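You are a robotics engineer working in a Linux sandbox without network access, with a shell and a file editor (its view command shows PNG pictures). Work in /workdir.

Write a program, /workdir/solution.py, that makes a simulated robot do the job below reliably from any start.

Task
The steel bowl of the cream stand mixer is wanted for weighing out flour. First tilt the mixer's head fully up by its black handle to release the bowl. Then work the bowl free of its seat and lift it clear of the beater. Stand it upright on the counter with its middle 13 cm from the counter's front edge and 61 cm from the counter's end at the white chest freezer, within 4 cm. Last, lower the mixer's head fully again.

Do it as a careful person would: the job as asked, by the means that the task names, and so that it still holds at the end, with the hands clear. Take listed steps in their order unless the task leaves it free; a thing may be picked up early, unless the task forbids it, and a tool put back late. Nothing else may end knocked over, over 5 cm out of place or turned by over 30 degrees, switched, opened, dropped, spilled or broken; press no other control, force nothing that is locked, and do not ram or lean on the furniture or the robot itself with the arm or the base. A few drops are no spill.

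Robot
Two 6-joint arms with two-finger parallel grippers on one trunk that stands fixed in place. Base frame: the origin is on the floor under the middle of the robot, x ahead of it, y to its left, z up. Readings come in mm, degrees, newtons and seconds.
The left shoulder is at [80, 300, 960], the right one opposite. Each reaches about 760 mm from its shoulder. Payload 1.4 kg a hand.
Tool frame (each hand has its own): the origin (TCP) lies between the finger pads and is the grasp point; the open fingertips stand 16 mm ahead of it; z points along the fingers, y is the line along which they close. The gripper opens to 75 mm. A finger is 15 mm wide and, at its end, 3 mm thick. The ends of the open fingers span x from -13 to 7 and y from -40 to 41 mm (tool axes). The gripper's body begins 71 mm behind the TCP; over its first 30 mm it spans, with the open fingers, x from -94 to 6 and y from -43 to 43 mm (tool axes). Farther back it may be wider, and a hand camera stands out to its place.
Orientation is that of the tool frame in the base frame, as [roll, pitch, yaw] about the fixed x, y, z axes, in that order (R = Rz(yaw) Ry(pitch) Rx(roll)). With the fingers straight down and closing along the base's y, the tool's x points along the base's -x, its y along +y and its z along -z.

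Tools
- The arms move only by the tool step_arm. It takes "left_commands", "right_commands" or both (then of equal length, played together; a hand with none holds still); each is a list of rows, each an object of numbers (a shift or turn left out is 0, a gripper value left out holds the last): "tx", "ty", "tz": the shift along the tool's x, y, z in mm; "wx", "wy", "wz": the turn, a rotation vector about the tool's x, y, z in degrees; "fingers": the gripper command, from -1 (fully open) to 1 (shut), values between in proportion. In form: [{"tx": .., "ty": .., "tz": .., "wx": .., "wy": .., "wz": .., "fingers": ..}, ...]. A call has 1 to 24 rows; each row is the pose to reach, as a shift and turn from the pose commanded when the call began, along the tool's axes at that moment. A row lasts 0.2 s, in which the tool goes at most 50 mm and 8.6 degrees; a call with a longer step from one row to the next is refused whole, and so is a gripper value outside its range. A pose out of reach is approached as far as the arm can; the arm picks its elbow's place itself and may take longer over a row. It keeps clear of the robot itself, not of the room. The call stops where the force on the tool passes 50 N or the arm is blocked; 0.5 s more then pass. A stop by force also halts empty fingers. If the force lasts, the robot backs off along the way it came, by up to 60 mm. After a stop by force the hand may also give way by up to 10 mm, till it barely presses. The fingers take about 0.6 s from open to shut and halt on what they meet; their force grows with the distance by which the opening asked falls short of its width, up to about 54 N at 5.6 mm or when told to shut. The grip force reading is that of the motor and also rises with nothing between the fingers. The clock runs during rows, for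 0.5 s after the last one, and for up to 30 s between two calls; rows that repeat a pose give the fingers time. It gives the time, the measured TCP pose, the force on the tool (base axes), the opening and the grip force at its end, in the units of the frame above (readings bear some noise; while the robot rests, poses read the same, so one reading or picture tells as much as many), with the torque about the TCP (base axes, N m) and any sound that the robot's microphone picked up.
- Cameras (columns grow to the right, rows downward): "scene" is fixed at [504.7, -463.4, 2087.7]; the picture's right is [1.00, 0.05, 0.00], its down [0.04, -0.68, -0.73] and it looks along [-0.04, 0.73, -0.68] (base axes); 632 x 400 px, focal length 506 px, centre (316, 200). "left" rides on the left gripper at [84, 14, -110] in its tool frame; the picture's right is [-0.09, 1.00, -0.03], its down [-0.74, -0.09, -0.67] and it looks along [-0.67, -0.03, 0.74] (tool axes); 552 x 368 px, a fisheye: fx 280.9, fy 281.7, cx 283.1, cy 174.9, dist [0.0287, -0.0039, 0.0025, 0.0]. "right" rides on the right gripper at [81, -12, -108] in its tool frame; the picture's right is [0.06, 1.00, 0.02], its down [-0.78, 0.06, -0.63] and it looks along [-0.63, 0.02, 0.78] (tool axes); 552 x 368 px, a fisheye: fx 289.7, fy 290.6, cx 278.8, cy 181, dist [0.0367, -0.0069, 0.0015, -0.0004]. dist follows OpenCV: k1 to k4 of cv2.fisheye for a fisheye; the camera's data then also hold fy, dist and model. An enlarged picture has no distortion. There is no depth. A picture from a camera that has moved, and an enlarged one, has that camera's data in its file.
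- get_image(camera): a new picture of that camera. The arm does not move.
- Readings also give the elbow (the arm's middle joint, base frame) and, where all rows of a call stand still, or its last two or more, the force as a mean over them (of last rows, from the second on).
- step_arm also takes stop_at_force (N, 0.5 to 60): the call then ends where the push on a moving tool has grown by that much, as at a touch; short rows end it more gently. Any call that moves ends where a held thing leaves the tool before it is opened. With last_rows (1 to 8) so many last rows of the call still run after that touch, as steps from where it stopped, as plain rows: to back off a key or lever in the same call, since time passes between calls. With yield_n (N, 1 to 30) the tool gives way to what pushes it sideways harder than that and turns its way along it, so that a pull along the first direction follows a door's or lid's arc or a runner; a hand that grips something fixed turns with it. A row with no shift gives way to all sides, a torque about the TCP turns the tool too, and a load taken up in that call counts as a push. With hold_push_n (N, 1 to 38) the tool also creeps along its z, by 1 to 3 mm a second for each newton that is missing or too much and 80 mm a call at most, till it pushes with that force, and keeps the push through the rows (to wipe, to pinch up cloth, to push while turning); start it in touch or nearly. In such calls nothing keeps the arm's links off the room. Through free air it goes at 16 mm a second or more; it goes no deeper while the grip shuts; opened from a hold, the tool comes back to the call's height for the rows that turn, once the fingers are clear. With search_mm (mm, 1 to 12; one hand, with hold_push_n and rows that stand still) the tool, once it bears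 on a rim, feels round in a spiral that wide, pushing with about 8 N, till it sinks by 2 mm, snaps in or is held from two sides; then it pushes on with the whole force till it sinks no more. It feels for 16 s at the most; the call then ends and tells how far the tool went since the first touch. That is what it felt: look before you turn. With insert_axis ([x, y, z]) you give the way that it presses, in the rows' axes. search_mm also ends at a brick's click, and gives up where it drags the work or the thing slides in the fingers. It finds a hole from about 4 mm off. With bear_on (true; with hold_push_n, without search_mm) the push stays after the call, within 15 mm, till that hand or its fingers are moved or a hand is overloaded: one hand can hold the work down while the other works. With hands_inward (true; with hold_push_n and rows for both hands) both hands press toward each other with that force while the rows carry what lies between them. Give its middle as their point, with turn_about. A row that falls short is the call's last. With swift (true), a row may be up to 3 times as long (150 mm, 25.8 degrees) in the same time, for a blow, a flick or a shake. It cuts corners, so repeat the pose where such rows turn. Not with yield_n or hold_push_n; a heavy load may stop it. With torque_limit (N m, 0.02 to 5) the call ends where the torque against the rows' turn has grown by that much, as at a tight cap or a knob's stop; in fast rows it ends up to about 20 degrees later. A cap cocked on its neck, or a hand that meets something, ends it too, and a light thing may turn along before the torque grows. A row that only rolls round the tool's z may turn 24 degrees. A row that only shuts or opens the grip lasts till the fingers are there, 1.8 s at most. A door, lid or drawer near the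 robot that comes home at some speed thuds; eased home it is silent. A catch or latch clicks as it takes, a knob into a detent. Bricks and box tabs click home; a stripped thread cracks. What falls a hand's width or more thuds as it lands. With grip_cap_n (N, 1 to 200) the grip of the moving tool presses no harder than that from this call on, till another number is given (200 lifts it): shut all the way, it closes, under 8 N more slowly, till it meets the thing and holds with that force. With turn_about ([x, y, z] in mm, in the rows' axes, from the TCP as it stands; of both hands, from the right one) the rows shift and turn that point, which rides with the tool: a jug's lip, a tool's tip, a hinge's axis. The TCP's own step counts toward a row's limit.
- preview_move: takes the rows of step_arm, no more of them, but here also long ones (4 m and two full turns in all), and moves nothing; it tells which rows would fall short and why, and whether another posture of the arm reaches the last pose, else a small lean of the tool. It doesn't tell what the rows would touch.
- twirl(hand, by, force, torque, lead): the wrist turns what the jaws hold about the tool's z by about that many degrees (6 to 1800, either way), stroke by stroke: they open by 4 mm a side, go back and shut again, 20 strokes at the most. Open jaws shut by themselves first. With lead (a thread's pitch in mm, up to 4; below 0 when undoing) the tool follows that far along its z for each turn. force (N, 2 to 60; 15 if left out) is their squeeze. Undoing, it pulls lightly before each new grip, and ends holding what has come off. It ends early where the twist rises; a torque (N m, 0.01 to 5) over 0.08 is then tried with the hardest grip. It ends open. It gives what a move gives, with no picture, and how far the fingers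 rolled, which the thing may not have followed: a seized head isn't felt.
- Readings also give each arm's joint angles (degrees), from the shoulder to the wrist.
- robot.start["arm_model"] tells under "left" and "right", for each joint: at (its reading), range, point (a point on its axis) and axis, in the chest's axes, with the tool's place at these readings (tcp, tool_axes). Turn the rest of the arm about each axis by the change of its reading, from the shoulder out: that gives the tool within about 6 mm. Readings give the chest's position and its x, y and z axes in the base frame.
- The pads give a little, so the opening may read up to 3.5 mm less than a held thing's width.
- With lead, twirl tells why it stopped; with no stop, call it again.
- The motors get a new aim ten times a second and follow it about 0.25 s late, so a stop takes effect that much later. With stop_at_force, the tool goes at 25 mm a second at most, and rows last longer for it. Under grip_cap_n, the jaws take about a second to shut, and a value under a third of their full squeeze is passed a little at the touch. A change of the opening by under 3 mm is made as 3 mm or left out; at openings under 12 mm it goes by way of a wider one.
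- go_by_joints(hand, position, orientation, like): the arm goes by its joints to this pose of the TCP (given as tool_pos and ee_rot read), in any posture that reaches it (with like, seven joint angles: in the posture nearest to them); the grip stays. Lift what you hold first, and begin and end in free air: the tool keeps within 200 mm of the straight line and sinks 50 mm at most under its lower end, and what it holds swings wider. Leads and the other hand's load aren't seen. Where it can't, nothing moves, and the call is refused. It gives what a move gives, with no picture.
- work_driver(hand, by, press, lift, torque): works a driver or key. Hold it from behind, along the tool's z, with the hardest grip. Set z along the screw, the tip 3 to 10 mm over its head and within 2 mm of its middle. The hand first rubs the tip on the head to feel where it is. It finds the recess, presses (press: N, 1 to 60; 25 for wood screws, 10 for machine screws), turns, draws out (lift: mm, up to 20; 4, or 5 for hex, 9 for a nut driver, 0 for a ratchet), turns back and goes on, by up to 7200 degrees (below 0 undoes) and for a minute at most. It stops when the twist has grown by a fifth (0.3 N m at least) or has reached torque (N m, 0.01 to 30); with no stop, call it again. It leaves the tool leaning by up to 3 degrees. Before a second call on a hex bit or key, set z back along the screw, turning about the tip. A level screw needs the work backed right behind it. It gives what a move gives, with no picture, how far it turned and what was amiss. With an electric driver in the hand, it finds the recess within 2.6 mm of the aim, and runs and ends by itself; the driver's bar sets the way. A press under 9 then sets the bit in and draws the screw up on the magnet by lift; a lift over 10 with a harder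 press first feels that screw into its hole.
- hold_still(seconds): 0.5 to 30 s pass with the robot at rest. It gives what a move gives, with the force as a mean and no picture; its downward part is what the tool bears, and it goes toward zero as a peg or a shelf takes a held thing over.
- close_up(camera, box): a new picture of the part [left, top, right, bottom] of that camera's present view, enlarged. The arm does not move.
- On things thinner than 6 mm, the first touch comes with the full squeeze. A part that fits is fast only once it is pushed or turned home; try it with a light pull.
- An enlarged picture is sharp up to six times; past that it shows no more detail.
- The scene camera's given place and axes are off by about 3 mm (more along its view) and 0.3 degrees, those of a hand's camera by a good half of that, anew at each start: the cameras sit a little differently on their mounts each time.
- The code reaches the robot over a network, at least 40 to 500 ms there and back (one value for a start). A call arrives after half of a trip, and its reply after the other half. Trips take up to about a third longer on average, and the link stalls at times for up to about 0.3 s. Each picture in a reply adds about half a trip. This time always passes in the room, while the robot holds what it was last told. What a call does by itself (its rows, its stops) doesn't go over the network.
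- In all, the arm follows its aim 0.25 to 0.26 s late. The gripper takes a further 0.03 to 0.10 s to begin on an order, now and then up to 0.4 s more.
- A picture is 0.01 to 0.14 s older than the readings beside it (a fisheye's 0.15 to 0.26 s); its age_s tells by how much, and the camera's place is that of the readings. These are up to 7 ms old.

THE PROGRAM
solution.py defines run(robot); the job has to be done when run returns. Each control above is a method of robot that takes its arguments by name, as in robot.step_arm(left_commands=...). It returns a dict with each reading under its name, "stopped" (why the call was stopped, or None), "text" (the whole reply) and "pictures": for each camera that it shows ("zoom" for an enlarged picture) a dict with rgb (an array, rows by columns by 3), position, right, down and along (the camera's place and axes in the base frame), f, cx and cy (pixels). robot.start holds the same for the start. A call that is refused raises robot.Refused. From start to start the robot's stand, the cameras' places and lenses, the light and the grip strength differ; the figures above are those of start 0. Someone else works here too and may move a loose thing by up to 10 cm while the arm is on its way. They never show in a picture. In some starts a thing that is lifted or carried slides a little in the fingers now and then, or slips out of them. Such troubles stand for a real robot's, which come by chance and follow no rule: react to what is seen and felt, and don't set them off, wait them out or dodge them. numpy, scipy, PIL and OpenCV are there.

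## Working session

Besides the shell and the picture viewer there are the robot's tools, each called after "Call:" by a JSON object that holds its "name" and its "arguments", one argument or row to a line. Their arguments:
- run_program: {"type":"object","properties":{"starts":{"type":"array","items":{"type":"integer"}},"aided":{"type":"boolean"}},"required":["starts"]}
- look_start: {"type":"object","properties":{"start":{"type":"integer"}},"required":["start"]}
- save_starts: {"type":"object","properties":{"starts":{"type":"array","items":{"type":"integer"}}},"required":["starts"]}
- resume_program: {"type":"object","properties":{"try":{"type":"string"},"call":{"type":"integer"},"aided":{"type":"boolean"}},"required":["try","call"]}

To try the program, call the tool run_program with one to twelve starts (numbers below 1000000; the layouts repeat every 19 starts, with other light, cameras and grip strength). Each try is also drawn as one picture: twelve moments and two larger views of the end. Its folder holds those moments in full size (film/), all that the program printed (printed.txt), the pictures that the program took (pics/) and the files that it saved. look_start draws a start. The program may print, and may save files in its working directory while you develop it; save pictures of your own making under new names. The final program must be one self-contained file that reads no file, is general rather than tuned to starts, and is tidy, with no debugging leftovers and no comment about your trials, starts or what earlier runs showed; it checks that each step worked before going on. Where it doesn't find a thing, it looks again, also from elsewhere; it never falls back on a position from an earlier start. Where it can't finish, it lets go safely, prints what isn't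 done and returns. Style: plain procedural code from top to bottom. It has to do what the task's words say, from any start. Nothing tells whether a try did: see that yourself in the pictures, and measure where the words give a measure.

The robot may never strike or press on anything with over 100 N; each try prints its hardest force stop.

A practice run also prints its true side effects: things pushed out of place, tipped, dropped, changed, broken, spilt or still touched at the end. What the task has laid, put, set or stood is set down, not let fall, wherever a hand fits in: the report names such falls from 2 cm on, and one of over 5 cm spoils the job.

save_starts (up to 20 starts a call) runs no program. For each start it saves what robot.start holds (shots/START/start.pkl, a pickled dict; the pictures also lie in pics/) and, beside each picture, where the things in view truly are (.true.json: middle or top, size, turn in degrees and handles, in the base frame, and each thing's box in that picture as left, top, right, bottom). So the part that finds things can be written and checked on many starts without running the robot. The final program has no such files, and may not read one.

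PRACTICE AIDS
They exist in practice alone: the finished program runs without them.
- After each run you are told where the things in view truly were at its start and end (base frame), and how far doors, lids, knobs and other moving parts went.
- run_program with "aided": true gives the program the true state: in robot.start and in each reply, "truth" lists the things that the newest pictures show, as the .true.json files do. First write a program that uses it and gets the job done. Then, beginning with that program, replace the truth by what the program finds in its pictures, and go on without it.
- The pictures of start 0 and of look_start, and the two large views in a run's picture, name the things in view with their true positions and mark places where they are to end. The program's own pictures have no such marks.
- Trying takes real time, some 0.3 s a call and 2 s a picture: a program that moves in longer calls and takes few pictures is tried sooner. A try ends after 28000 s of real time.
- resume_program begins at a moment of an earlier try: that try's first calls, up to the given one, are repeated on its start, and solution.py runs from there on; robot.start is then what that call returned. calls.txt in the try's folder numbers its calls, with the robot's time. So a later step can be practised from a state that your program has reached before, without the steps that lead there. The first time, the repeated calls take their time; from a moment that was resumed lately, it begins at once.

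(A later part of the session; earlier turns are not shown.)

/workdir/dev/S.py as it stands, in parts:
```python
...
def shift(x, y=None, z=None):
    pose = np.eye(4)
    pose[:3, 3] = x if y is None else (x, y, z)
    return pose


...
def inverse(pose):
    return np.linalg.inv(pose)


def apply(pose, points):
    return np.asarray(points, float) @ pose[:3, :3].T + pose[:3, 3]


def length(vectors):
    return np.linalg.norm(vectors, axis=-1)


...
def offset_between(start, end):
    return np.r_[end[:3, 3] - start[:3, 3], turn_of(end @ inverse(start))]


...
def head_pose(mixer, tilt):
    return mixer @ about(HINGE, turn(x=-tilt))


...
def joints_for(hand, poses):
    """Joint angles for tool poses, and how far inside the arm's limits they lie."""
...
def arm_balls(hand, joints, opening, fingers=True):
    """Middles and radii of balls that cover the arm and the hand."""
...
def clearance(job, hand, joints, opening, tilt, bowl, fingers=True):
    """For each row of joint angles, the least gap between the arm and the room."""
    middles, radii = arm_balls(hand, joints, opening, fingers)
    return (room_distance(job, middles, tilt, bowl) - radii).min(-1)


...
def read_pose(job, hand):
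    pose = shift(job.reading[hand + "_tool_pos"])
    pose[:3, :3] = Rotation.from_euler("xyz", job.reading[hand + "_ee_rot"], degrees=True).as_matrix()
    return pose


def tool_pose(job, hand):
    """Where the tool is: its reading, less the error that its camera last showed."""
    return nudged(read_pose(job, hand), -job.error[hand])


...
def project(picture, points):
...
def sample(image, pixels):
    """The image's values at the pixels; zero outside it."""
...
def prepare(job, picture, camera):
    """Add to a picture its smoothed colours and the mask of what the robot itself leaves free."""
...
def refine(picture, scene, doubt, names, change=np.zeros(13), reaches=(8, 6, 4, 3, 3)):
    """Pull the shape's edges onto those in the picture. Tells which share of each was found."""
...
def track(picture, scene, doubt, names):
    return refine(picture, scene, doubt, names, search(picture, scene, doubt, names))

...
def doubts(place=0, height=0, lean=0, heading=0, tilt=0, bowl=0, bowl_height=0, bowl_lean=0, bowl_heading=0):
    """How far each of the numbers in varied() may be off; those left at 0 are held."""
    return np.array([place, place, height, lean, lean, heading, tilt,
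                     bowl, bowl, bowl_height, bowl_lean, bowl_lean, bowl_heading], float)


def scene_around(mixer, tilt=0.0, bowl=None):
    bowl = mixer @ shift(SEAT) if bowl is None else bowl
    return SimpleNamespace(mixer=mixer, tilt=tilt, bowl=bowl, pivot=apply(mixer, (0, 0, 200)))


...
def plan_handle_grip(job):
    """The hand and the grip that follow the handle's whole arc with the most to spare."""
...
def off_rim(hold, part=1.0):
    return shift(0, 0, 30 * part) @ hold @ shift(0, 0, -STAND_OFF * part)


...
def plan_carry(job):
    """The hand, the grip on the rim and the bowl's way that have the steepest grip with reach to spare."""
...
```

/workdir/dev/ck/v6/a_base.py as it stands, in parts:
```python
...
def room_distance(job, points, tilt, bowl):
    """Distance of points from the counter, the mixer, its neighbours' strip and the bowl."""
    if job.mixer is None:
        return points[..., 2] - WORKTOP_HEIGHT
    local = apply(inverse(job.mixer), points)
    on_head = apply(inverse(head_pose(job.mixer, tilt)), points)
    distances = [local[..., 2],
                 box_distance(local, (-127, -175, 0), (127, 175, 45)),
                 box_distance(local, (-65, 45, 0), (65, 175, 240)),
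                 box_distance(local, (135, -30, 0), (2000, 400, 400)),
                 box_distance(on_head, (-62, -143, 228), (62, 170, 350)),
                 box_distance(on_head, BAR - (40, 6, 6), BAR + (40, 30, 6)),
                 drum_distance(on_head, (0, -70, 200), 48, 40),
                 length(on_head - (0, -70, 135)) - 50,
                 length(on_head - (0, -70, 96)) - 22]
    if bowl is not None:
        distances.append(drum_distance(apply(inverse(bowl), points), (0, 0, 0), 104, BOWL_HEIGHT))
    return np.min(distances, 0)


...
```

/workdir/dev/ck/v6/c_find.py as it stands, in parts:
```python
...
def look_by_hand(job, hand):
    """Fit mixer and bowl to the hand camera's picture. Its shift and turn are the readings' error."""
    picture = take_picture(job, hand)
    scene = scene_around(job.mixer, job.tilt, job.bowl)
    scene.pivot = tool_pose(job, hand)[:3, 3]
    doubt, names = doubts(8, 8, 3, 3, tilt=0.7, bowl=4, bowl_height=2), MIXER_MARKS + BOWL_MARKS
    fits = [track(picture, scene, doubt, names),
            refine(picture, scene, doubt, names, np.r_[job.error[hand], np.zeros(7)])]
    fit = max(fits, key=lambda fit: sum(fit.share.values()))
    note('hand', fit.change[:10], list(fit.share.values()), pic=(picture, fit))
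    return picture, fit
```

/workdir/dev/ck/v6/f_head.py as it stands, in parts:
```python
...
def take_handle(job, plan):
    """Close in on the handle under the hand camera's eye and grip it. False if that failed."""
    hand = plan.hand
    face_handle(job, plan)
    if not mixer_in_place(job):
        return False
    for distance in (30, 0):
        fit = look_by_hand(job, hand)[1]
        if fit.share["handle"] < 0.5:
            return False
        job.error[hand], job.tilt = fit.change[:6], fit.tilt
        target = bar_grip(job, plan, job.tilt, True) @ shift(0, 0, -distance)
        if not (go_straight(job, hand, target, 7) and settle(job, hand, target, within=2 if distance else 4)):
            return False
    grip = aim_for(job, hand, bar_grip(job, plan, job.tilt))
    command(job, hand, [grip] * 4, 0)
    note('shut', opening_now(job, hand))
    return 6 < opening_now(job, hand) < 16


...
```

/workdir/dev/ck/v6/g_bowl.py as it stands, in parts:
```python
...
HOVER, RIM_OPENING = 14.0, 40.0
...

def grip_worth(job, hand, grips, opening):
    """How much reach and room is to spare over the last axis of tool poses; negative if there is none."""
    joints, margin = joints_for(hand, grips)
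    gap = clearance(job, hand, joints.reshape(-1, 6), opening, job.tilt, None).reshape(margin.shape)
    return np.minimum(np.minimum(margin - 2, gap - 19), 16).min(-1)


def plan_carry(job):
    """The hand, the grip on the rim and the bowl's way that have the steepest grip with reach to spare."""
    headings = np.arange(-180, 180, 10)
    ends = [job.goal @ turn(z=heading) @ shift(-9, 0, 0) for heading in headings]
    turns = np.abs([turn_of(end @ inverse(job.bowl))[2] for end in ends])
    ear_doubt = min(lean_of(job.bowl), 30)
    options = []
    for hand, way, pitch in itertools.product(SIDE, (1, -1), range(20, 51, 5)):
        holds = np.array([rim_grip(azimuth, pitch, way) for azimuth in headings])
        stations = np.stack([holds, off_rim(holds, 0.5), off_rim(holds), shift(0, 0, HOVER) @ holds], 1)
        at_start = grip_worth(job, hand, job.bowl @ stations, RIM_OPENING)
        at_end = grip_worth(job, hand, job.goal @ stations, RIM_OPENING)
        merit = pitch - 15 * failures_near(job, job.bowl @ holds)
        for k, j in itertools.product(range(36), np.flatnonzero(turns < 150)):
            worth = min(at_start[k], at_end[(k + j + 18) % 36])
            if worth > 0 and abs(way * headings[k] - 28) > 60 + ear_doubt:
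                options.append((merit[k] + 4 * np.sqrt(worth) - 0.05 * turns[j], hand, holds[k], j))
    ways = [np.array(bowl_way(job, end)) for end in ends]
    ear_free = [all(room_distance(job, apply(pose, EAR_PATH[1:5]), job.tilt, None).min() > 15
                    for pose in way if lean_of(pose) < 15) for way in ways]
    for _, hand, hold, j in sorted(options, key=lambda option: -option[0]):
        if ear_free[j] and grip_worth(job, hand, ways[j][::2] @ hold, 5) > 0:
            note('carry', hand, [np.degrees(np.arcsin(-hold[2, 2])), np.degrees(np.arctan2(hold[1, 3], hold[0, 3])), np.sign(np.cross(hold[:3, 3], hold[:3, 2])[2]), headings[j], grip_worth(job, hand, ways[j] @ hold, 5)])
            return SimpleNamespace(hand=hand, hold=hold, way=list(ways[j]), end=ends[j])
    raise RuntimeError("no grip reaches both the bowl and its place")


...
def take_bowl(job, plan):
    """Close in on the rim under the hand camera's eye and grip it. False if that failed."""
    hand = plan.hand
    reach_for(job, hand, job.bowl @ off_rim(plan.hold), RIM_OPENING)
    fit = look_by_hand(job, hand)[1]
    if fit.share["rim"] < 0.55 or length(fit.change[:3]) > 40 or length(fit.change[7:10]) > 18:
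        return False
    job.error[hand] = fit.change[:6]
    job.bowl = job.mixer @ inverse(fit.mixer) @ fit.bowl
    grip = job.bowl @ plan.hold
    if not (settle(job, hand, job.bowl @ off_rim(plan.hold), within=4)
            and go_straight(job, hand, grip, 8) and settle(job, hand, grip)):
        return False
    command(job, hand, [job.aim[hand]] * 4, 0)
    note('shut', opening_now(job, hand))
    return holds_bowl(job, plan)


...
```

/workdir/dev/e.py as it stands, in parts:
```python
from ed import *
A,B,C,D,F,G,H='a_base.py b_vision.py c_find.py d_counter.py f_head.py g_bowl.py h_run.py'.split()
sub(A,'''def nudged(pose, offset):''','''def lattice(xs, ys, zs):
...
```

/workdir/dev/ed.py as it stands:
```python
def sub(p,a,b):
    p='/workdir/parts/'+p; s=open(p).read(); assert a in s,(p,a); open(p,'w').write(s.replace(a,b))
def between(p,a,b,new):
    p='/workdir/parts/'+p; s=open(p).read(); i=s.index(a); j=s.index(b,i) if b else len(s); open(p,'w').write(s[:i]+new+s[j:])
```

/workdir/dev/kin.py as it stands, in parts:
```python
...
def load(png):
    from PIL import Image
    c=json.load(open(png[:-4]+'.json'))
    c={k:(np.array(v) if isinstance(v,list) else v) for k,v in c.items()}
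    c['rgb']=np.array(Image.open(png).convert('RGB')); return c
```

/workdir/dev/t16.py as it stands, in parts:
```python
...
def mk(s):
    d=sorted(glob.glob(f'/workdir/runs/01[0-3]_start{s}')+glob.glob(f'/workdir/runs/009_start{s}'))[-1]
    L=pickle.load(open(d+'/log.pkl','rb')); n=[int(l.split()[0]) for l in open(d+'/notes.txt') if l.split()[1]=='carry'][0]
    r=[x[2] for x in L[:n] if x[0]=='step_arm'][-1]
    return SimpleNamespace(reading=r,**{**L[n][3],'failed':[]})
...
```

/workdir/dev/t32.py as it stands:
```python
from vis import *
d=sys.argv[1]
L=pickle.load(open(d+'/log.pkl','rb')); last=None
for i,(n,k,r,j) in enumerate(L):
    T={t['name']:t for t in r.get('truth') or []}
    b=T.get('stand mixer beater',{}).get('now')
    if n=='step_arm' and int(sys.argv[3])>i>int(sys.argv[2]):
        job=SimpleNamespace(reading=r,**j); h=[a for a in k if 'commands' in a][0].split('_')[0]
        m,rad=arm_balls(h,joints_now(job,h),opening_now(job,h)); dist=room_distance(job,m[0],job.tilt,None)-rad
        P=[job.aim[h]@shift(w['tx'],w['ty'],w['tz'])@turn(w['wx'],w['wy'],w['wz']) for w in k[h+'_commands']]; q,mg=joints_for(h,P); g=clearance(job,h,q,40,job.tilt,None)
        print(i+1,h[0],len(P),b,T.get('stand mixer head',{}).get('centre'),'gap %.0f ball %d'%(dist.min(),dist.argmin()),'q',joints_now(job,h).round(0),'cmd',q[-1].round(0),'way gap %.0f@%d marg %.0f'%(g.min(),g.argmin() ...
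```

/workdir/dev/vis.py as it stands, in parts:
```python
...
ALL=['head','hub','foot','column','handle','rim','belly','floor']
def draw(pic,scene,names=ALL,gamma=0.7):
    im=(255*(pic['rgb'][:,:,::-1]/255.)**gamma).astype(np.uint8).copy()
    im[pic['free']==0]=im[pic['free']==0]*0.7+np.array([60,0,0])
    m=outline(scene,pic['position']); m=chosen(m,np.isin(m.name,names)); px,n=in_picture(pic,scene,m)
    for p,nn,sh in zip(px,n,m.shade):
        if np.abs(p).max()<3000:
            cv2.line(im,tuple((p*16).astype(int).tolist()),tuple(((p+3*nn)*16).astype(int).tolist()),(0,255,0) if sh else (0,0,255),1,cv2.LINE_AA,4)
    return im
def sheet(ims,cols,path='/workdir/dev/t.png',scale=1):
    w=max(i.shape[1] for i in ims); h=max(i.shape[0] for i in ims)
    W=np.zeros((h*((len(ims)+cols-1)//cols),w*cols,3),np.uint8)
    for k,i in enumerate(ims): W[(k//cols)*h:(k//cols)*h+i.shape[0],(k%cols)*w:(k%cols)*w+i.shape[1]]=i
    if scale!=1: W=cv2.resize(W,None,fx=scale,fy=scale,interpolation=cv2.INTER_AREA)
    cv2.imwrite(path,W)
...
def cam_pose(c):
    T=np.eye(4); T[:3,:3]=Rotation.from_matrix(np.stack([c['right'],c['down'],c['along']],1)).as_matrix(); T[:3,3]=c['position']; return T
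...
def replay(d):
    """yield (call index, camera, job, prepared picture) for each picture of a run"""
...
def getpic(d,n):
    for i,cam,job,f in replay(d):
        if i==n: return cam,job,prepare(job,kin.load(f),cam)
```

```bash
cd /workdir/dev; cat > t43.py <<'E'
from vis import *
cam,job,p0=getpic('/workdir/runs/026_start107',19)
pic=kin.load('/workdir/runs/025_start107/pics/027_left.png')
T=cam_pose(pic)@inverse(cam_pose(p0))@read_pose(job,'left'); print(offset_between(read_pose(job,'left'),T))
job.reading=dict(job.reading); job.reading['left_tool_pos']=T[:3,3]; job.reading['left_ee_rot']=Rotation.from_matrix(T[:3,:3]).as_euler('xyz',degrees=True)
p=prepare(job,pic,'left'); ims=[]
for q in (p,p0):
  for db in (doubts(8,8,3,3,tilt=0.7,bowl=4,bowl_height=2),doubts(14,14,3,3,tilt=0.7,bowl=4,bowl_height=2)):
    sc=scene_around(job.mixer,job.tilt,job.bowl); sc.pivot=tool_pose(job,'left')[:3,3]
    f=track(q,sc,db,ALL); print(f.change[:10],np.array(list(f.share.values()))); ims.append(draw(q,f))
sheet(ims,2)
import re
E=[]
for d in glob.glob('/workdir/runs/0[012]*/notes.txt'):
    for l in open(d):
        w=l.split(' ',2)
        if w[1]=='hand':
            v=[float(x) for x in re.findall(r'-?[\d.]+',w[2].split('||')[0])]; E.append((length(np.array(v[:3])),sum(v[10:]),v[14],d.split('/')[3],int(w[0])))
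print(len(E),np.percentile([e[0] for e in E],[50,75,90,95,99,100]))
print([(int(e[0]),e[3][4:],e[4]) for e in sorted(E)[-12:]])
print('low share at handle',[(round(e[1],1),e[3],e[4]) for e in sorted(E,key=lambda e:e[1]) if e[2]>0.5][:8])
E
python t43.py
```

```text
[ 0.8 -0.1 -0.3 -0.  -0.3 -0.2]
[-17.2   6.2  26.6  -3.1  -2.    3.8   0.8  -0.7  -2.6  -0. ] [0.4 0.1 0.5 0.  1.  0.5 0.8 0. ]
[-26.9   9.9  27.3  -2.6  -4.   -0.2  -0.3  -1.5  -1.5   0.5] [0.4 0.4 0.9 0.  1.  1.  1.  0. ]
[-19.8   8.   26.5  -2.9  -2.6   2.4   0.5  -1.3  -2.2   0.2] [0.3 0.2 0.6 0.  1.  0.6 0.9 0. ]
[-27.2   9.8  27.2  -2.6  -4.   -0.2  -0.3  -1.4  -1.5   0.5] [0.5 0.4 0.9 0.  1.  1.  1.  0. ]
307 [11.3 16.9 24.8 28.5 39.  40.2]
[(31, 'start17', 75), (31, 'start17', 72), (32, 'start18', 77), (32, 'start18', 69), (33, 'start107', 19), (35, 'start107', 96), (35, 'start107', 23), (38, 'start12', 72), (38, 'start12', 12), (39, 'start12', 9), (40, 'start107', 93), (40, 'start12', 75)]
low share at handle [(2.2, '012_start16', 75), (2.2, '022_start46', 87), (2.2, '012_start17', 75), (2.3, '022_start46', 82), (2.3, '016_start37', 58), (2.3, '019_start40', 58), (2.4, '010_start10', 70), (2.4, '012_start16', 72)]
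```

View /workdir/dev/t.png

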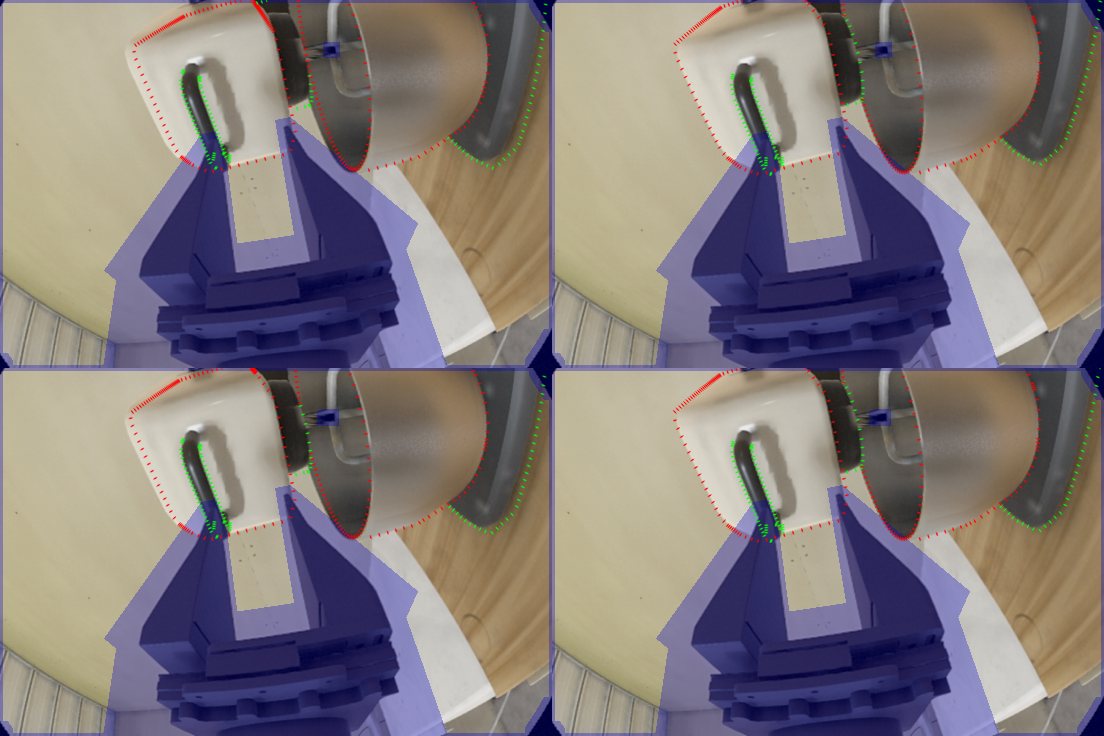

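```bash
cd /workdir/dev; nproc; cat > t44.py <<'E'
import os; os.environ['OMP_NUM_THREADS']=os.environ['OPENBLAS_NUM_THREADS']='1'
from vis import *
from multiprocessing import Pool
def one(d):
    out=[]; calls=[int(l.split()[0]) for l in open(d+'/notes.txt') if l.split()[1]=='hand']
    for n,cam,job,f in replay(d):
        if n in calls:
            p=prepare(job,kin.load(f),cam); sc=scene_around(job.mixer,job.tilt,job.bowl); sc.pivot=tool_pose(job,cam)[:3,3]; row=[]
            for w in (8,14):
                db=doubts(w,w,3,3,tilt=0.7,bowl=4,bowl_height=2)
                for ft in (track(p,sc,db,ALL),refine(p,sc,db,ALL,np.r_[job.error[cam],np.zeros(7)])):
                    row.append((sum(ft.share.values()),*ft.change[:3]))
            out.append((d[-12:],n,np.array(row)))
    return out
R=sum(Pool(4).map(one,sorted(glob.glob('/workdir/runs/02[26]_*')+glob.glob('/workdir/runs/01[12]_start1[2478]'))),[])
pickle.dump(R,open('r44.pkl','wb'))
A=np.array([r[2] for r in R]); n=A[:,:2,0].max(1); w=A[:,2:,0].max(1)
bn=A[np.arange(len(A)),A[:,:2,0].argmax(1),1:]; bw=A[np.arange(len(A)),2+A[:,2:,0].argmax(1),1:]
print(len(A),'mean narrow/wide %.2f %.2f'%(n.mean(),w.mean()),'diff mm',np.percentile(length(bn-bw),[50,90,99,100]))
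for r,a,b,dd in zip(R,n,w,length(bn-bw)):
    if abs(a-b)>0.4 or dd>4: print(r[0],r[1],r[2][:,0],'%.0f'%dd)
E
timeout 550 python t44.py; python t32.py /workdir/runs/026_start107 50 68; grep -v swing /workdir/runs/026_start107/notes.txt | sed -n 14,22p | cut -c1-150
```

```text
2
98 mean narrow/wide 3.74 3.79 diff mm [ 0.7  1.8 16.7 18.6]
/012_start12 66 [1.7 1.1 3.1 1.2] 19
/022_start43 23 [5.1 1.6 5.2 1.6] 5
026_start107 19 [3.4 1.1 4.8 1.2] 9
026_start107 86 [1.6 1.9 3.  1.9] 17
026_start107 96 [3.5 3.5 3.7 3.7] 9
52 l 24 0.0 [713.0, 178.0, 1239.0] gap 77 ball 15 q [ -0.  -8.  94.  26. 106.  50.] cmd [ -0.  -8.  94.  27. 106.  49.] way gap 60@0 marg 31
53 l 16 0.0 [713.0, 178.0, 1239.0] gap 65 ball 5 q [  8.  -6.  90.  45. 103.  14.] cmd [  9.  -7.  89.  45. 103.  14.] way gap 69@14 marg 43
55 l 2 0.0 [713.0, 178.0, 1239.0] gap 53 ball 5 q [  9.  -5.  90.  40. 103.  11.] cmd [  9.  -4.  89.  40. 103.  10.] way gap 50@0 marg 48
56 l 2 0.0 [713.0, 178.0, 1239.0] gap 53 ball 5 q [  9.  -5.  90.  42. 103.  11.] cmd [  9.  -5.  88.  43. 103.  12.] way gap 54@0 marg 45
57 l 2 0.0 [713.0, 178.0, 1239.0] gap 55 ball 5 q [  8.  -5.  89.  43. 103.  12.] cmd [  9.  -5.  88.  43. 103.  12.] way gap 58@0 marg 45
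58 l 12 -5.9 [713.0, 178.0, 1239.0] gap 28 ball 9 q [  6.   2.  98.  26. 101.  11.] cmd [  6.   3.  98.  25. 101.  11.] way gap 29@9 marg 46
59 l 2 -5.9 [713.0, 178.0, 1239.0] gap 32 ball 9 q [  6.   2. 100.  24. 101.  11.] cmd [  6.   3. 100.  24. 101.  10.] way gap 34@0 marg 64
60 l 4 -5.9 [713.0, 178.0, 1239.0] gap 41 ball 16 q [  6.   2. 100.  24. 101.  11.] cmd [  6.   3. 100.  24. 101.  10.] way gap 34@0 marg 64
61 l 7 -5.9 [713.0, 178.0, 1239.0] gap 39 ball 16 q [  6.   3. 100.  23. 100.  11.] cmd [  6.   1.  98.  19. 100.  13.] way gap 18@4 marg 66
62 l 5 -5.9 [713.0, 178.0, 1239.0] gap 39 ball 16 q [  6.   3.  98.  25. 101.  11.] cmd [ 6.  1. 96. 20. 99. 13.] way gap 18@0 marg 68
63 l 2 -5.9 [713.0, 178.0, 1239.0] gap 38 ball 16 q [  6.   3.  96.  27. 101.  10.] cmd [  6.   0.  94.  22. 100.  13.] way gap 22@1 marg 66
66 l 16 -3.4 [713.0, 178.0, 1239.0] gap 87 ball 4 q [ 37.  -5. 100.  39. 125.  31.] cmd [ 37.  -7.  98.  33. 125.  34.] way gap 18@2 marg 53
67 l 2 -3.4 [713.0, 178.0, 1239.0] gap 87 ball 4 q [ 37.  -5. 100.  38. 125.  31.] cmd [ 37.  -6.  98.  32. 125.  34.] way gap 87@0 marg 53
68 l 2 -3.4 [713.0, 178.0, 1239.0] gap 85 ball 4 q [ 37.  -4. 100.  38. 125.  31.] cmd [ 37.  -6.  99.  32. 125.  34.] way gap 85@0 marg 53
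50 bowl 1.25 [-0.31 0.51 -1.11 0.02 0.56] || head 50.0 bowl [520, 164, 992] 0
50 miss inf || head 50.0 bowl [520, 164, 992] 0
51 ear 0.00 || head 50.0 bowl [520, 164, 992] 0
51 carry left [40.0 -174 -1.00 0.00 3.5] || head 50.0 bowl [520, 164, 992] 0
54 hand [-8.5 6.0 20.8 -1.18 -5.3 0.35 -0.01 -1.81 -0.97 1.66] [0.24 0.00 0.40 0.08 0.00 0.92 0.36 0.00] || head 50.0 bowl [520, 164, 992] 0
60 shut 5.6 || head 50.0 bowl [518, 164, 993] 0
61 bear [7.0 -1.19 1.57 -0.68 -1.08 0.07] [-0.11 0.48 0.60 -0.82 -0.01 -0.16] 5.6 None || head 50.0 bowl [522, 166, 993] 1
63 bear [-0.66 0.57 -1.20 0.00 0.50 0.16] [-0.02 -0.01 -0.93 0.61 0.00 -0.55] 5.6 None || head 50.0 bowl [516, 169, 1002] 1
65 hold 1.22 [-1.80 4.6 -5.0 -0.09 0.09] 0.26 [-0.69 -0.98 5.6] || head 50.0 bowl [516, 169, 1002] 1
```

```bash
cd /workdir/dev; cat > t45.py <<'E'
from vis import *
ims=[]
def balls(im,p,m,rad,col):
    for c,r in zip(m,rad):
        px=project(p,c); cv2.circle(im,tuple((px*16).astype(int).tolist()),int(16*p['f']*r/length(c-p['position'])),col,1,cv2.LINE_AA,4)
for d,n in (('026_start107',64),('026_start107',50),('026_start109',None),('022_start35',None)):
    d='/workdir/runs/'+d
    n=n or [int(l.split()[0]) for l in open(d+'/notes.txt') if l.split()[1]=='above'][1]
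    cam,job,p=getpic(d,n); im=(255*(p['rgb'][:,:,::-1]/255.)**.6).astype(np.uint8).copy()
    balls(im,p,apply(head_pose(job.mixer,job.tilt),[(0,-70,135),(0,-70,96)]),(50,22),(0,0,255))
    if n==64:
        m,rad=arm_balls('left',joints_for('left',tool_pose(job,'left'))[0],6); balls(im,p,m[0],rad,(0,255,0))
    ims.append(im)
sheet(ims,2)
E
python t45.py
```

```text
(no output)
```

View /workdir/dev/t.png

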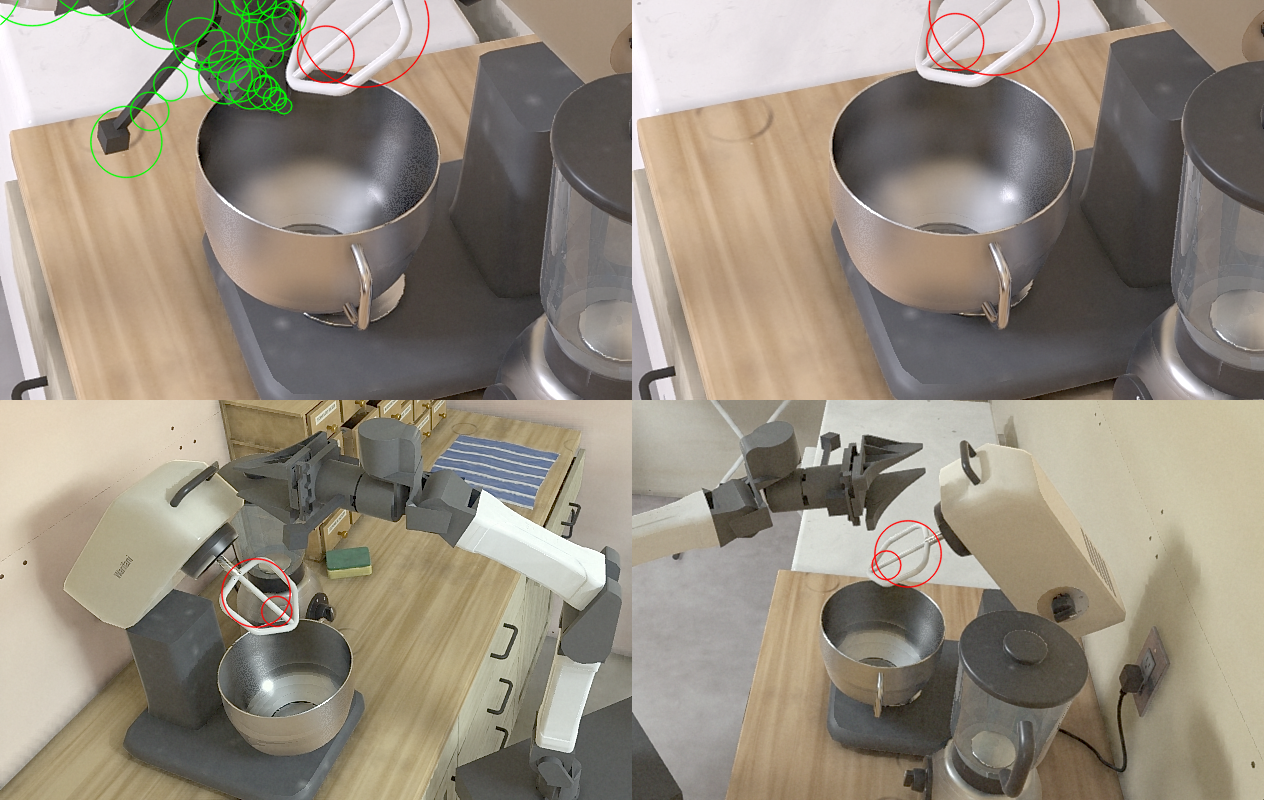

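```bash
cd /workdir/dev; cat t16.py; cat > t46.py <<'E'
from vis import *
ims=[]
for d in ('026_start107','026_start109','022_start35','022_start21'):
    d='/workdir/runs/'+d
    n=[int(l.split()[0]) for l in open(d+'/notes.txt') if l.split()[1]=='above'][1]
    cam,job,p=getpic(d,n)
    xs,zs=np.arange(-80,80,0.5),np.arange(200,40,-0.5)
    X,Z=np.meshgrid(xs,zs); P=np.stack([X,np.full_like(X,-70),Z],-1)
    im=sample(p['rgb'][:,:,::-1].copy(),project(p,apply(head_pose(job.mixer,50),P)))
    for z,r,c in ((135,50,(0,0,255)),(96,22,(0,0,255)),(126,60,(0,200,0))): cv2.circle(im,(160,2*(200-z)),2*r,c,1)
    ims.append(im)
sheet(ims,4)
E
python t46.py
```

```text
from vis import *
import time
def mk(s):
    d=sorted(glob.glob(f'/workdir/runs/01[0-3]_start{s}')+glob.glob(f'/workdir/runs/009_start{s}'))[-1]
    L=pickle.load(open(d+'/log.pkl','rb')); n=[int(l.split()[0]) for l in open(d+'/notes.txt') if l.split()[1]=='carry'][0]
    r=[x[2] for x in L[:n] if x[0]=='step_arm'][-1]
    return SimpleNamespace(reading=r,**{**L[n][3],'failed':[]})
if __name__=='__main__':
    for s in range(1,20):
        job=mk(s); S.note=lambda tag,*a,**k: print(s,a[0],np.array(a[1]),end=' ')
        t=time.time(); p=plan_carry(job); print(len(p.way),'%.1f'%(time.time()-t))
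```

View /workdir/dev/t.png

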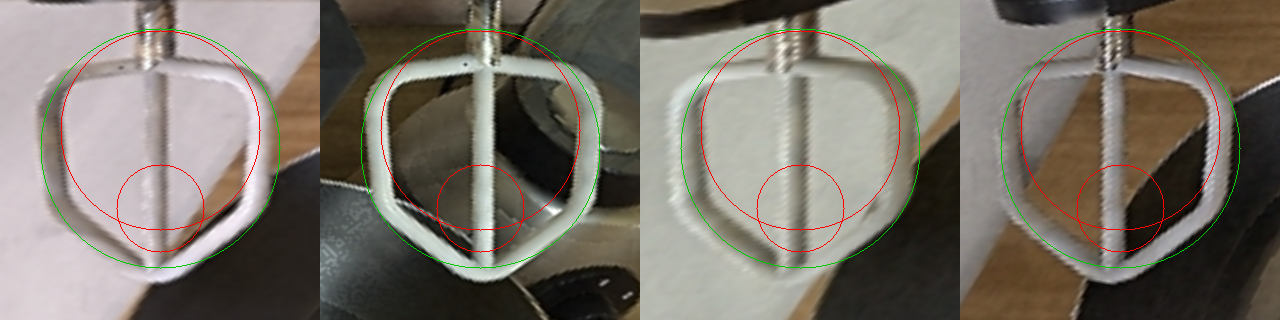

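```bash
cd /workdir/dev; python t16.py > before.txt; python - <<'E'
from ed import *
sub('a_base.py','''length(on_head - (0, -70, 135)) - 50,
                 length(on_head - (0, -70, 96)) - 22]''','''length(on_head - (0, -70, 126)) - 60,
                 length(on_head - (0, -70, 76)) - 16]''')
sub('c_find.py','doubts(8, 8, 3, 3, tilt=0.7','doubts(14, 14, 3, 3, tilt=0.7')
sub('g_bowl.py','length(fit.change[:3]) > 40','length(fit.change[:3]) > 55')
sub('g_bowl.py','gap - 19','gap - 16')
sub('f_head.py','for distance in (30, 0):','for distance in (55, 30, 0):')
sub('f_head.py','within=2 if distance else 4','within=within')
sub('f_head.py','for distance in (55, 30, 0):','for distance, within in ((55, 5), (30, 2), (0, 4)):')
E
python t16.py > after.txt; paste before.txt after.txt | tr -s ' ' | column -t -s$'\t'; sed -n '/^def take_handle/,/^def tilt_at/p' ../parts/f_head.py
```

```text
def take_handle(job, plan):
    """Close in on the handle under the hand camera's eye and grip it. False if that failed."""
    hand = plan.hand
    face_handle(job, plan)
    if not mixer_in_place(job):
        return False
    for distance, within in ((55, 5), (30, 2), (0, 4)):
        fit = look_by_hand(job, hand)[1]
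        if fit.share["handle"] < 0.5:
            return False
        job.error[hand], job.tilt = fit.change[:6], fit.tilt
        target = bar_grip(job, plan, job.tilt, True) @ shift(0, 0, -distance)
        if not (go_straight(job, hand, target, 7) and settle(job, hand, target, within=within)):
            return False
    grip = aim_for(job, hand, bar_grip(job, plan, job.tilt))
    command(job, hand, [grip] * 4, 0)
    note('shut', opening_now(job, hand))
    return 6 < opening_now(job, hand) < 16


def tilt_at(job, point):Traceback (most recent call last):
  File "/workdir/dev/t16.py", line 11, in <module>
    t=time.time(); p=plan_carry(job); print(len(p.way),'%.1f'%(time.time()-t))
                     ~~~~~~~~~~^^^^^
  File "/workdir/dev/S.py", line 1120, in plan_carry
    raise RuntimeError("no grip reaches both the bowl and its place")
RuntimeError: no grip reaches both the bowl and its place
bash: column: command not found
```

```bash
cd /workdir/dev; paste before.txt after.txt | tr -s ' '; cat > t47.py <<'E'
from t16 import *
def gw(job, hand, grips, opening):
    joints, margin = joints_for(hand, grips)
    gap = clearance(job, hand, joints.reshape(-1, 6), opening, job.tilt, None).reshape(margin.shape)
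    return np.minimum(np.minimum(margin - 2, gap - G), 16).min(-1)
S.grip_worth=gw
for s in range(1,20):
    job=mk(s); print(s,end=' ')
    for G in (6,10,13):
        S.note=lambda tag,*a,**k: print('|',a[0][0],*np.round(a[1]).astype(int),end=' ')
        try:
            p=plan_carry(job); st=job.bowl@np.array([p.hold,off_rim(p.hold,.25),off_rim(p.hold,.5),off_rim(p.hold)])
            print('gap %.0f'%clearance(job,p.hand,joints_for(p.hand,st)[0],40,50,None).min(),end=' ')
        except RuntimeError: print('| none',end=' ')
    print()
E
python t47.py
```

```text
1 left [ 50. -37.6 1. -30. 16. ] 27 0.4	1 left [ 45. -37. 1. -10. 11.1] 27 0.4
2 left [ 25. -124.7 1. 40. 16. ] 26 0.4	2 left [ 25. -144.7 1. 70. 12. ] 26 0.4
3 right [ 45. -143. -1. -10. 9.5] 26 0.4	3 right [ 30. -35.3 1. 0. 14.4] 26 0.4
4 left [ 35. -65.9 1. -10. 16. ] 26 0.4	4 left [ 35. -55.9 1. -20. 16. ] 26 0.4
5 left [ 40. -163.5 -1. -10. 6.8] 27 0.4	
6 left [ 45. -37. 1. -20. 14.5] 26 0.4	
7 left [ 50. -142.4 -1. -10. 16. ] 29 0.4	
8 left [ 35. -35.9 1. -30. 12.3] 26 0.4	
9 left [ 40. -36.5 1. -30. 9.8] 26 0.4	
10 right [ 40. -166.5 1. 160. 6. ] 28 0.4	
11 right [ 50. -122.4 -1. -20. 14.6] 25 0.4	
12 left [ 40. -163.5 -1. -10. 2.5] 26 0.4	
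13 left [ 35. -35.9 1. 0. 8.1] 27 0.4	
14 left [ 40. -163.5 -1. 0. 5.5] 27 0.4	
15 left [ 50. -37.6 1. -10. 15.7] 26 0.5	
16 right [ 40. -123.5 -1. -20. 8.9] 26 0.4	
17 left [ 35. -65.9 1. -10. 16. ] 26 0.4	
18 right [ 35. -114.1 -1. -20. 10.8] 26 0.4	
19 left [ 40. -46.5 1. -10. 7.1] 29 0.4	
1 | l 50 -38 1 -30 16 gap 16 | l 50 -38 1 -20 14 gap 16 | l 50 -38 1 -20 11 gap 16 
2 | l 25 -155 1 70 16 gap 20 | l 25 -155 1 80 12 gap 20 | l 25 -145 1 70 13 gap 22 
3 | r 45 -143 -1 -10 7 gap 10 | r 40 -134 -1 -20 10 gap 17 | r 40 -134 -1 -10 7 gap 17 
4 | l 35 -66 1 -10 16 gap 21 | l 35 -56 1 -20 16 gap 28 | l 35 -56 1 -20 16 gap 28 
5 | l 40 -46 1 0 8 gap 10 | l 35 -46 1 0 8 gap 13 | l 25 -145 -1 -30 11 gap 20 
6 | l 45 -37 1 -20 14 gap 6 | l 35 -36 1 0 15 gap 15 | l 35 -36 1 0 12 gap 15 
7 | l 50 -142 -1 -10 16 gap 13 | l 50 -142 -1 -10 14 gap 13 | l 45 -143 -1 -10 13 gap 18 
8 | l 35 -46 1 -20 14 gap 9 | l 35 -36 1 -20 9 gap 11 | none 
9 | l 40 -46 1 -20 10 gap 11 | l 35 -56 1 0 8 gap 14 | l 35 -46 1 -10 6 gap 16 
10 | r 40 66 -1 160 11 gap 7 | r 35 -176 1 160 6 gap 13 | r 25 165 1 160 12 gap 20 
11 | r 50 -132 -1 -10 14 gap 11 | r 45 -123 -1 -20 16 gap 19 | r 45 -123 -1 -20 14 gap 19 
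12 | l 35 -46 1 0 10 gap 11 | r 25 -95 -1 0 10 gap 16 | none 
13 | l 35 -36 1 0 6 gap 10 | l 30 -45 1 0 7 gap 15 | l 20 -34 1 0 12 gap 20 
14 | l 40 -144 -1 -10 8 gap 10 | l 35 -36 1 0 3 gap 12 | l 30 -45 1 0 6 gap 18 
15 | l 50 -38 1 -10 15 gap 17 | l 50 -38 1 -10 11 gap 17 | l 50 -38 1 -10 8 gap 17 
16 | r 40 -134 -1 -10 9 gap 8 | r 30 -35 1 0 11 gap 17 | r 30 -35 1 0 8 gap 17 
17 | l 35 -66 1 -10 16 gap 23 | l 35 -56 1 -20 16 gap 23 | l 35 -56 1 -20 16 gap 23 
18 | r 40 -134 -1 0 9 gap 4 | r 30 -35 1 0 10 gap 14 | r 30 -35 1 0 7 gap 14 
19 | l 40 -46 1 -10 7 gap 9 | l 35 -46 1 0 7 gap 12 | l 20 -74 1 0 13 gap 19 
```

```bash
cd /workdir/dev; python - <<'E'
from ed import *
between('g_bowl.py','def grip_worth(','def plan_carry(','''def grip_worth(job, hand, grips, opening):
    """A score for the reach and the room to spare over the last axis of tool poses; zero if there is none."""
    joints, margins = joints_for(hand, grips)
    gaps = clearance(job, hand, joints.reshape(-1, 6), opening, job.tilt, None).reshape(margins.shape)
    reach, room = np.clip(margins.min(-1) - 2, 0, 16), gaps.min(-1)
    return (4 * np.sqrt(reach) + np.interp(room, (4, 14, 30), (0, 16, 22))) * (reach > 0) * (room > 4)


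''')
sub('g_bowl.py','merit[k] + 4 * np.sqrt(worth) - 0.05','merit[k] + worth - 0.05')
E
cat > t47.py <<'E'
from t16 import *
for s in range(1,20):
    job=mk(s); print(s,end=' ')
    S.note=lambda tag,*a,**k: print('|',a[0][0],*np.round(a[1]).astype(int),end=' ')
    p=plan_carry(job); st=job.bowl@np.array([p.hold,off_rim(p.hold,.25),off_rim(p.hold,.5),off_rim(p.hold)])
    q,m=joints_for(p.hand,np.array(p.way)@p.hold); en=p.end@np.array([p.hold,off_rim(p.hold)])
    print('gaps',clearance(job,p.hand,joints_for(p.hand,st)[0],40,50,None).round(0),'way %.0f marg %.0f'%(clearance(job,p.hand,q,5,50,None).min(),m.min()),'end',clearance(job,p.hand,joints_for(p.hand,en)[0],40,50,None).round(0),end=' ')
    b=job.bowl; job.bowl=p.end; h=plan_handle_grip(job); job.bowl=b; job.tilt=0; g=plan_handle_grip(job); print(g.hand[0],h.hand[0],'%.0f'%g.worth)
E
python t47.py
```

```text
1 | l 50 -38 1 -20 36 gaps [20. 19. 16. 27.] way 24 marg 18 end [105. 124.] l l 39
2 | l 25 -155 1 80 35 gaps [20. 20. 25. 43.] way 27 marg 14 end [ 71. 127.] l l 33
3 | r 40 -134 -1 -20 34 gaps [17. 17. 18. 33.] way 21 marg 42 end [ 93. 136.] r r 30
4 | l 35 -56 1 -20 38 gaps [32. 28. 29. 40.] way 34 marg 26 end [ 83. 120.] l l 34
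5 | l 40 -46 1 0 32 gaps [10. 11. 10. 24.] way 14 marg 37 end [ 94. 136.] l l 37
6 | l 40 -36 1 -10 35 gaps [17. 14. 10. 21.] way 21 marg 23 end [ 94. 130.] l l 35
7 | l 50 -142 -1 -10 36 gaps [19. 17. 13. 24.] way 23 marg 35 end [105. 136.] l l 34
8 | l 35 -46 1 -10 31 gaps [17.  9. 11. 25.] way 19 marg 11 end [ 83. 127.] l l 35
9 | l 35 -46 1 -10 34 gaps [23. 16. 16. 29.] way 20 marg 19 end [ 83. 138.] l l 38
10 | r 40 66 -1 160 33 gaps [12.  7.  7. 21.] way 16 marg 34 end [ 94. 137.] r r 31
11 | r 45 -123 -1 -20 37 gaps [20. 19. 20. 34.] way 27 marg 39 end [106. 127.] r r 33
12 | l 35 -46 1 0 33 gaps [15. 11. 12. 28.] way 16 marg 61 end [ 83. 150.] l l 40
13 | l 35 -36 1 0 29 gaps [10. 15. 14. 30.] way 12 marg 50 end [ 83. 133.] l l 40
14 | l 40 -144 -1 -10 31 gaps [15. 12. 10. 25.] way 15 marg 35 end [ 94. 134.] l l 41
15 | l 50 -38 1 -10 35 gaps [17. 21. 17. 26.] way 21 marg 31 end [105. 129.] l l 38
16 | r 40 -134 -1 -10 32 gaps [13.  8.  9. 22.] way 15 marg 44 end [ 94. 136.] r r 38
17 | l 35 -66 1 -10 38 gaps [25. 23. 25. 37.] way 33 marg 22 end [ 83. 120.] l l 37
18 | r 40 -134 -1 0 33 gaps [13.  4.  6. 20.] way 14 marg 43 end [ 94. 149.] r r 37
19 | l 40 -46 1 -10 29 gaps [12. 11.  9. 22.] way 14 marg 13 end [ 94. 125.] l l 37
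```

```bash
cd /workdir/dev; python - <<'E'
from ed import *
sub('g_bowl.py','np.stack([holds, off_rim(holds, 0.5), off_rim(holds), shift(0, 0, HOVER) @ holds], 1)','np.stack([shift(0, 0, HOVER) @ holds] + [off_rim(holds, k / 4) for k in range(5)], 1)')
E
python t47.py | cut -c1-62 | paste - - ; ./build.sh dev
```

```text
1 | l 50 -38 1 -20 36 gaps [20. 19. 16. 27.] way 24 marg 18 en	2 | l 25 -155 1 80 35 gaps [20. 20. 25. 43.] way 27 marg 14 en
3 | r 40 -134 -1 -20 34 gaps [17. 17. 18. 33.] way 21 marg 42 	4 | l 35 -56 1 -20 38 gaps [32. 28. 29. 40.] way 34 marg 26 en
5 | l 40 -46 1 0 32 gaps [10. 11. 10. 24.] way 14 marg 37 end 	6 | l 40 -36 1 -10 35 gaps [17. 14. 10. 21.] way 21 marg 23 en
7 | l 50 -142 -1 -10 36 gaps [19. 17. 13. 24.] way 23 marg 35 	8 | l 35 -36 1 -20 30 gaps [19. 12. 11. 25.] way 18 marg 11 en
9 | l 35 -46 1 -10 34 gaps [23. 16. 16. 29.] way 20 marg 19 en	10 | r 35 -176 1 160 33 gaps [13. 14. 14. 29.] way 15 marg 48 
11 | r 45 -123 -1 -20 37 gaps [20. 19. 20. 34.] way 27 marg 39	12 | l 35 -46 1 0 33 gaps [15. 11. 12. 28.] way 16 marg 61 end
13 | l 35 -36 1 0 29 gaps [10. 15. 14. 30.] way 12 marg 50 end	14 | l 40 -144 -1 -10 31 gaps [15. 12. 10. 25.] way 15 marg 35
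15 | l 50 -38 1 -10 35 gaps [17. 21. 17. 26.] way 21 marg 31 e	16 | r 40 -134 -1 -10 32 gaps [13.  8.  9. 22.] way 15 marg 44
17 | l 35 -66 1 -10 38 gaps [25. 23. 25. 37.] way 33 marg 22 e	18 | r 40 -124 -1 -10 32 gaps [ 6.  5.  7. 20.] way 14 marg 43
19 | l 40 -46 1 -10 29 gaps [12. 11.  9. 22.] way 14 marg 13 e	
1446 solution.py
```

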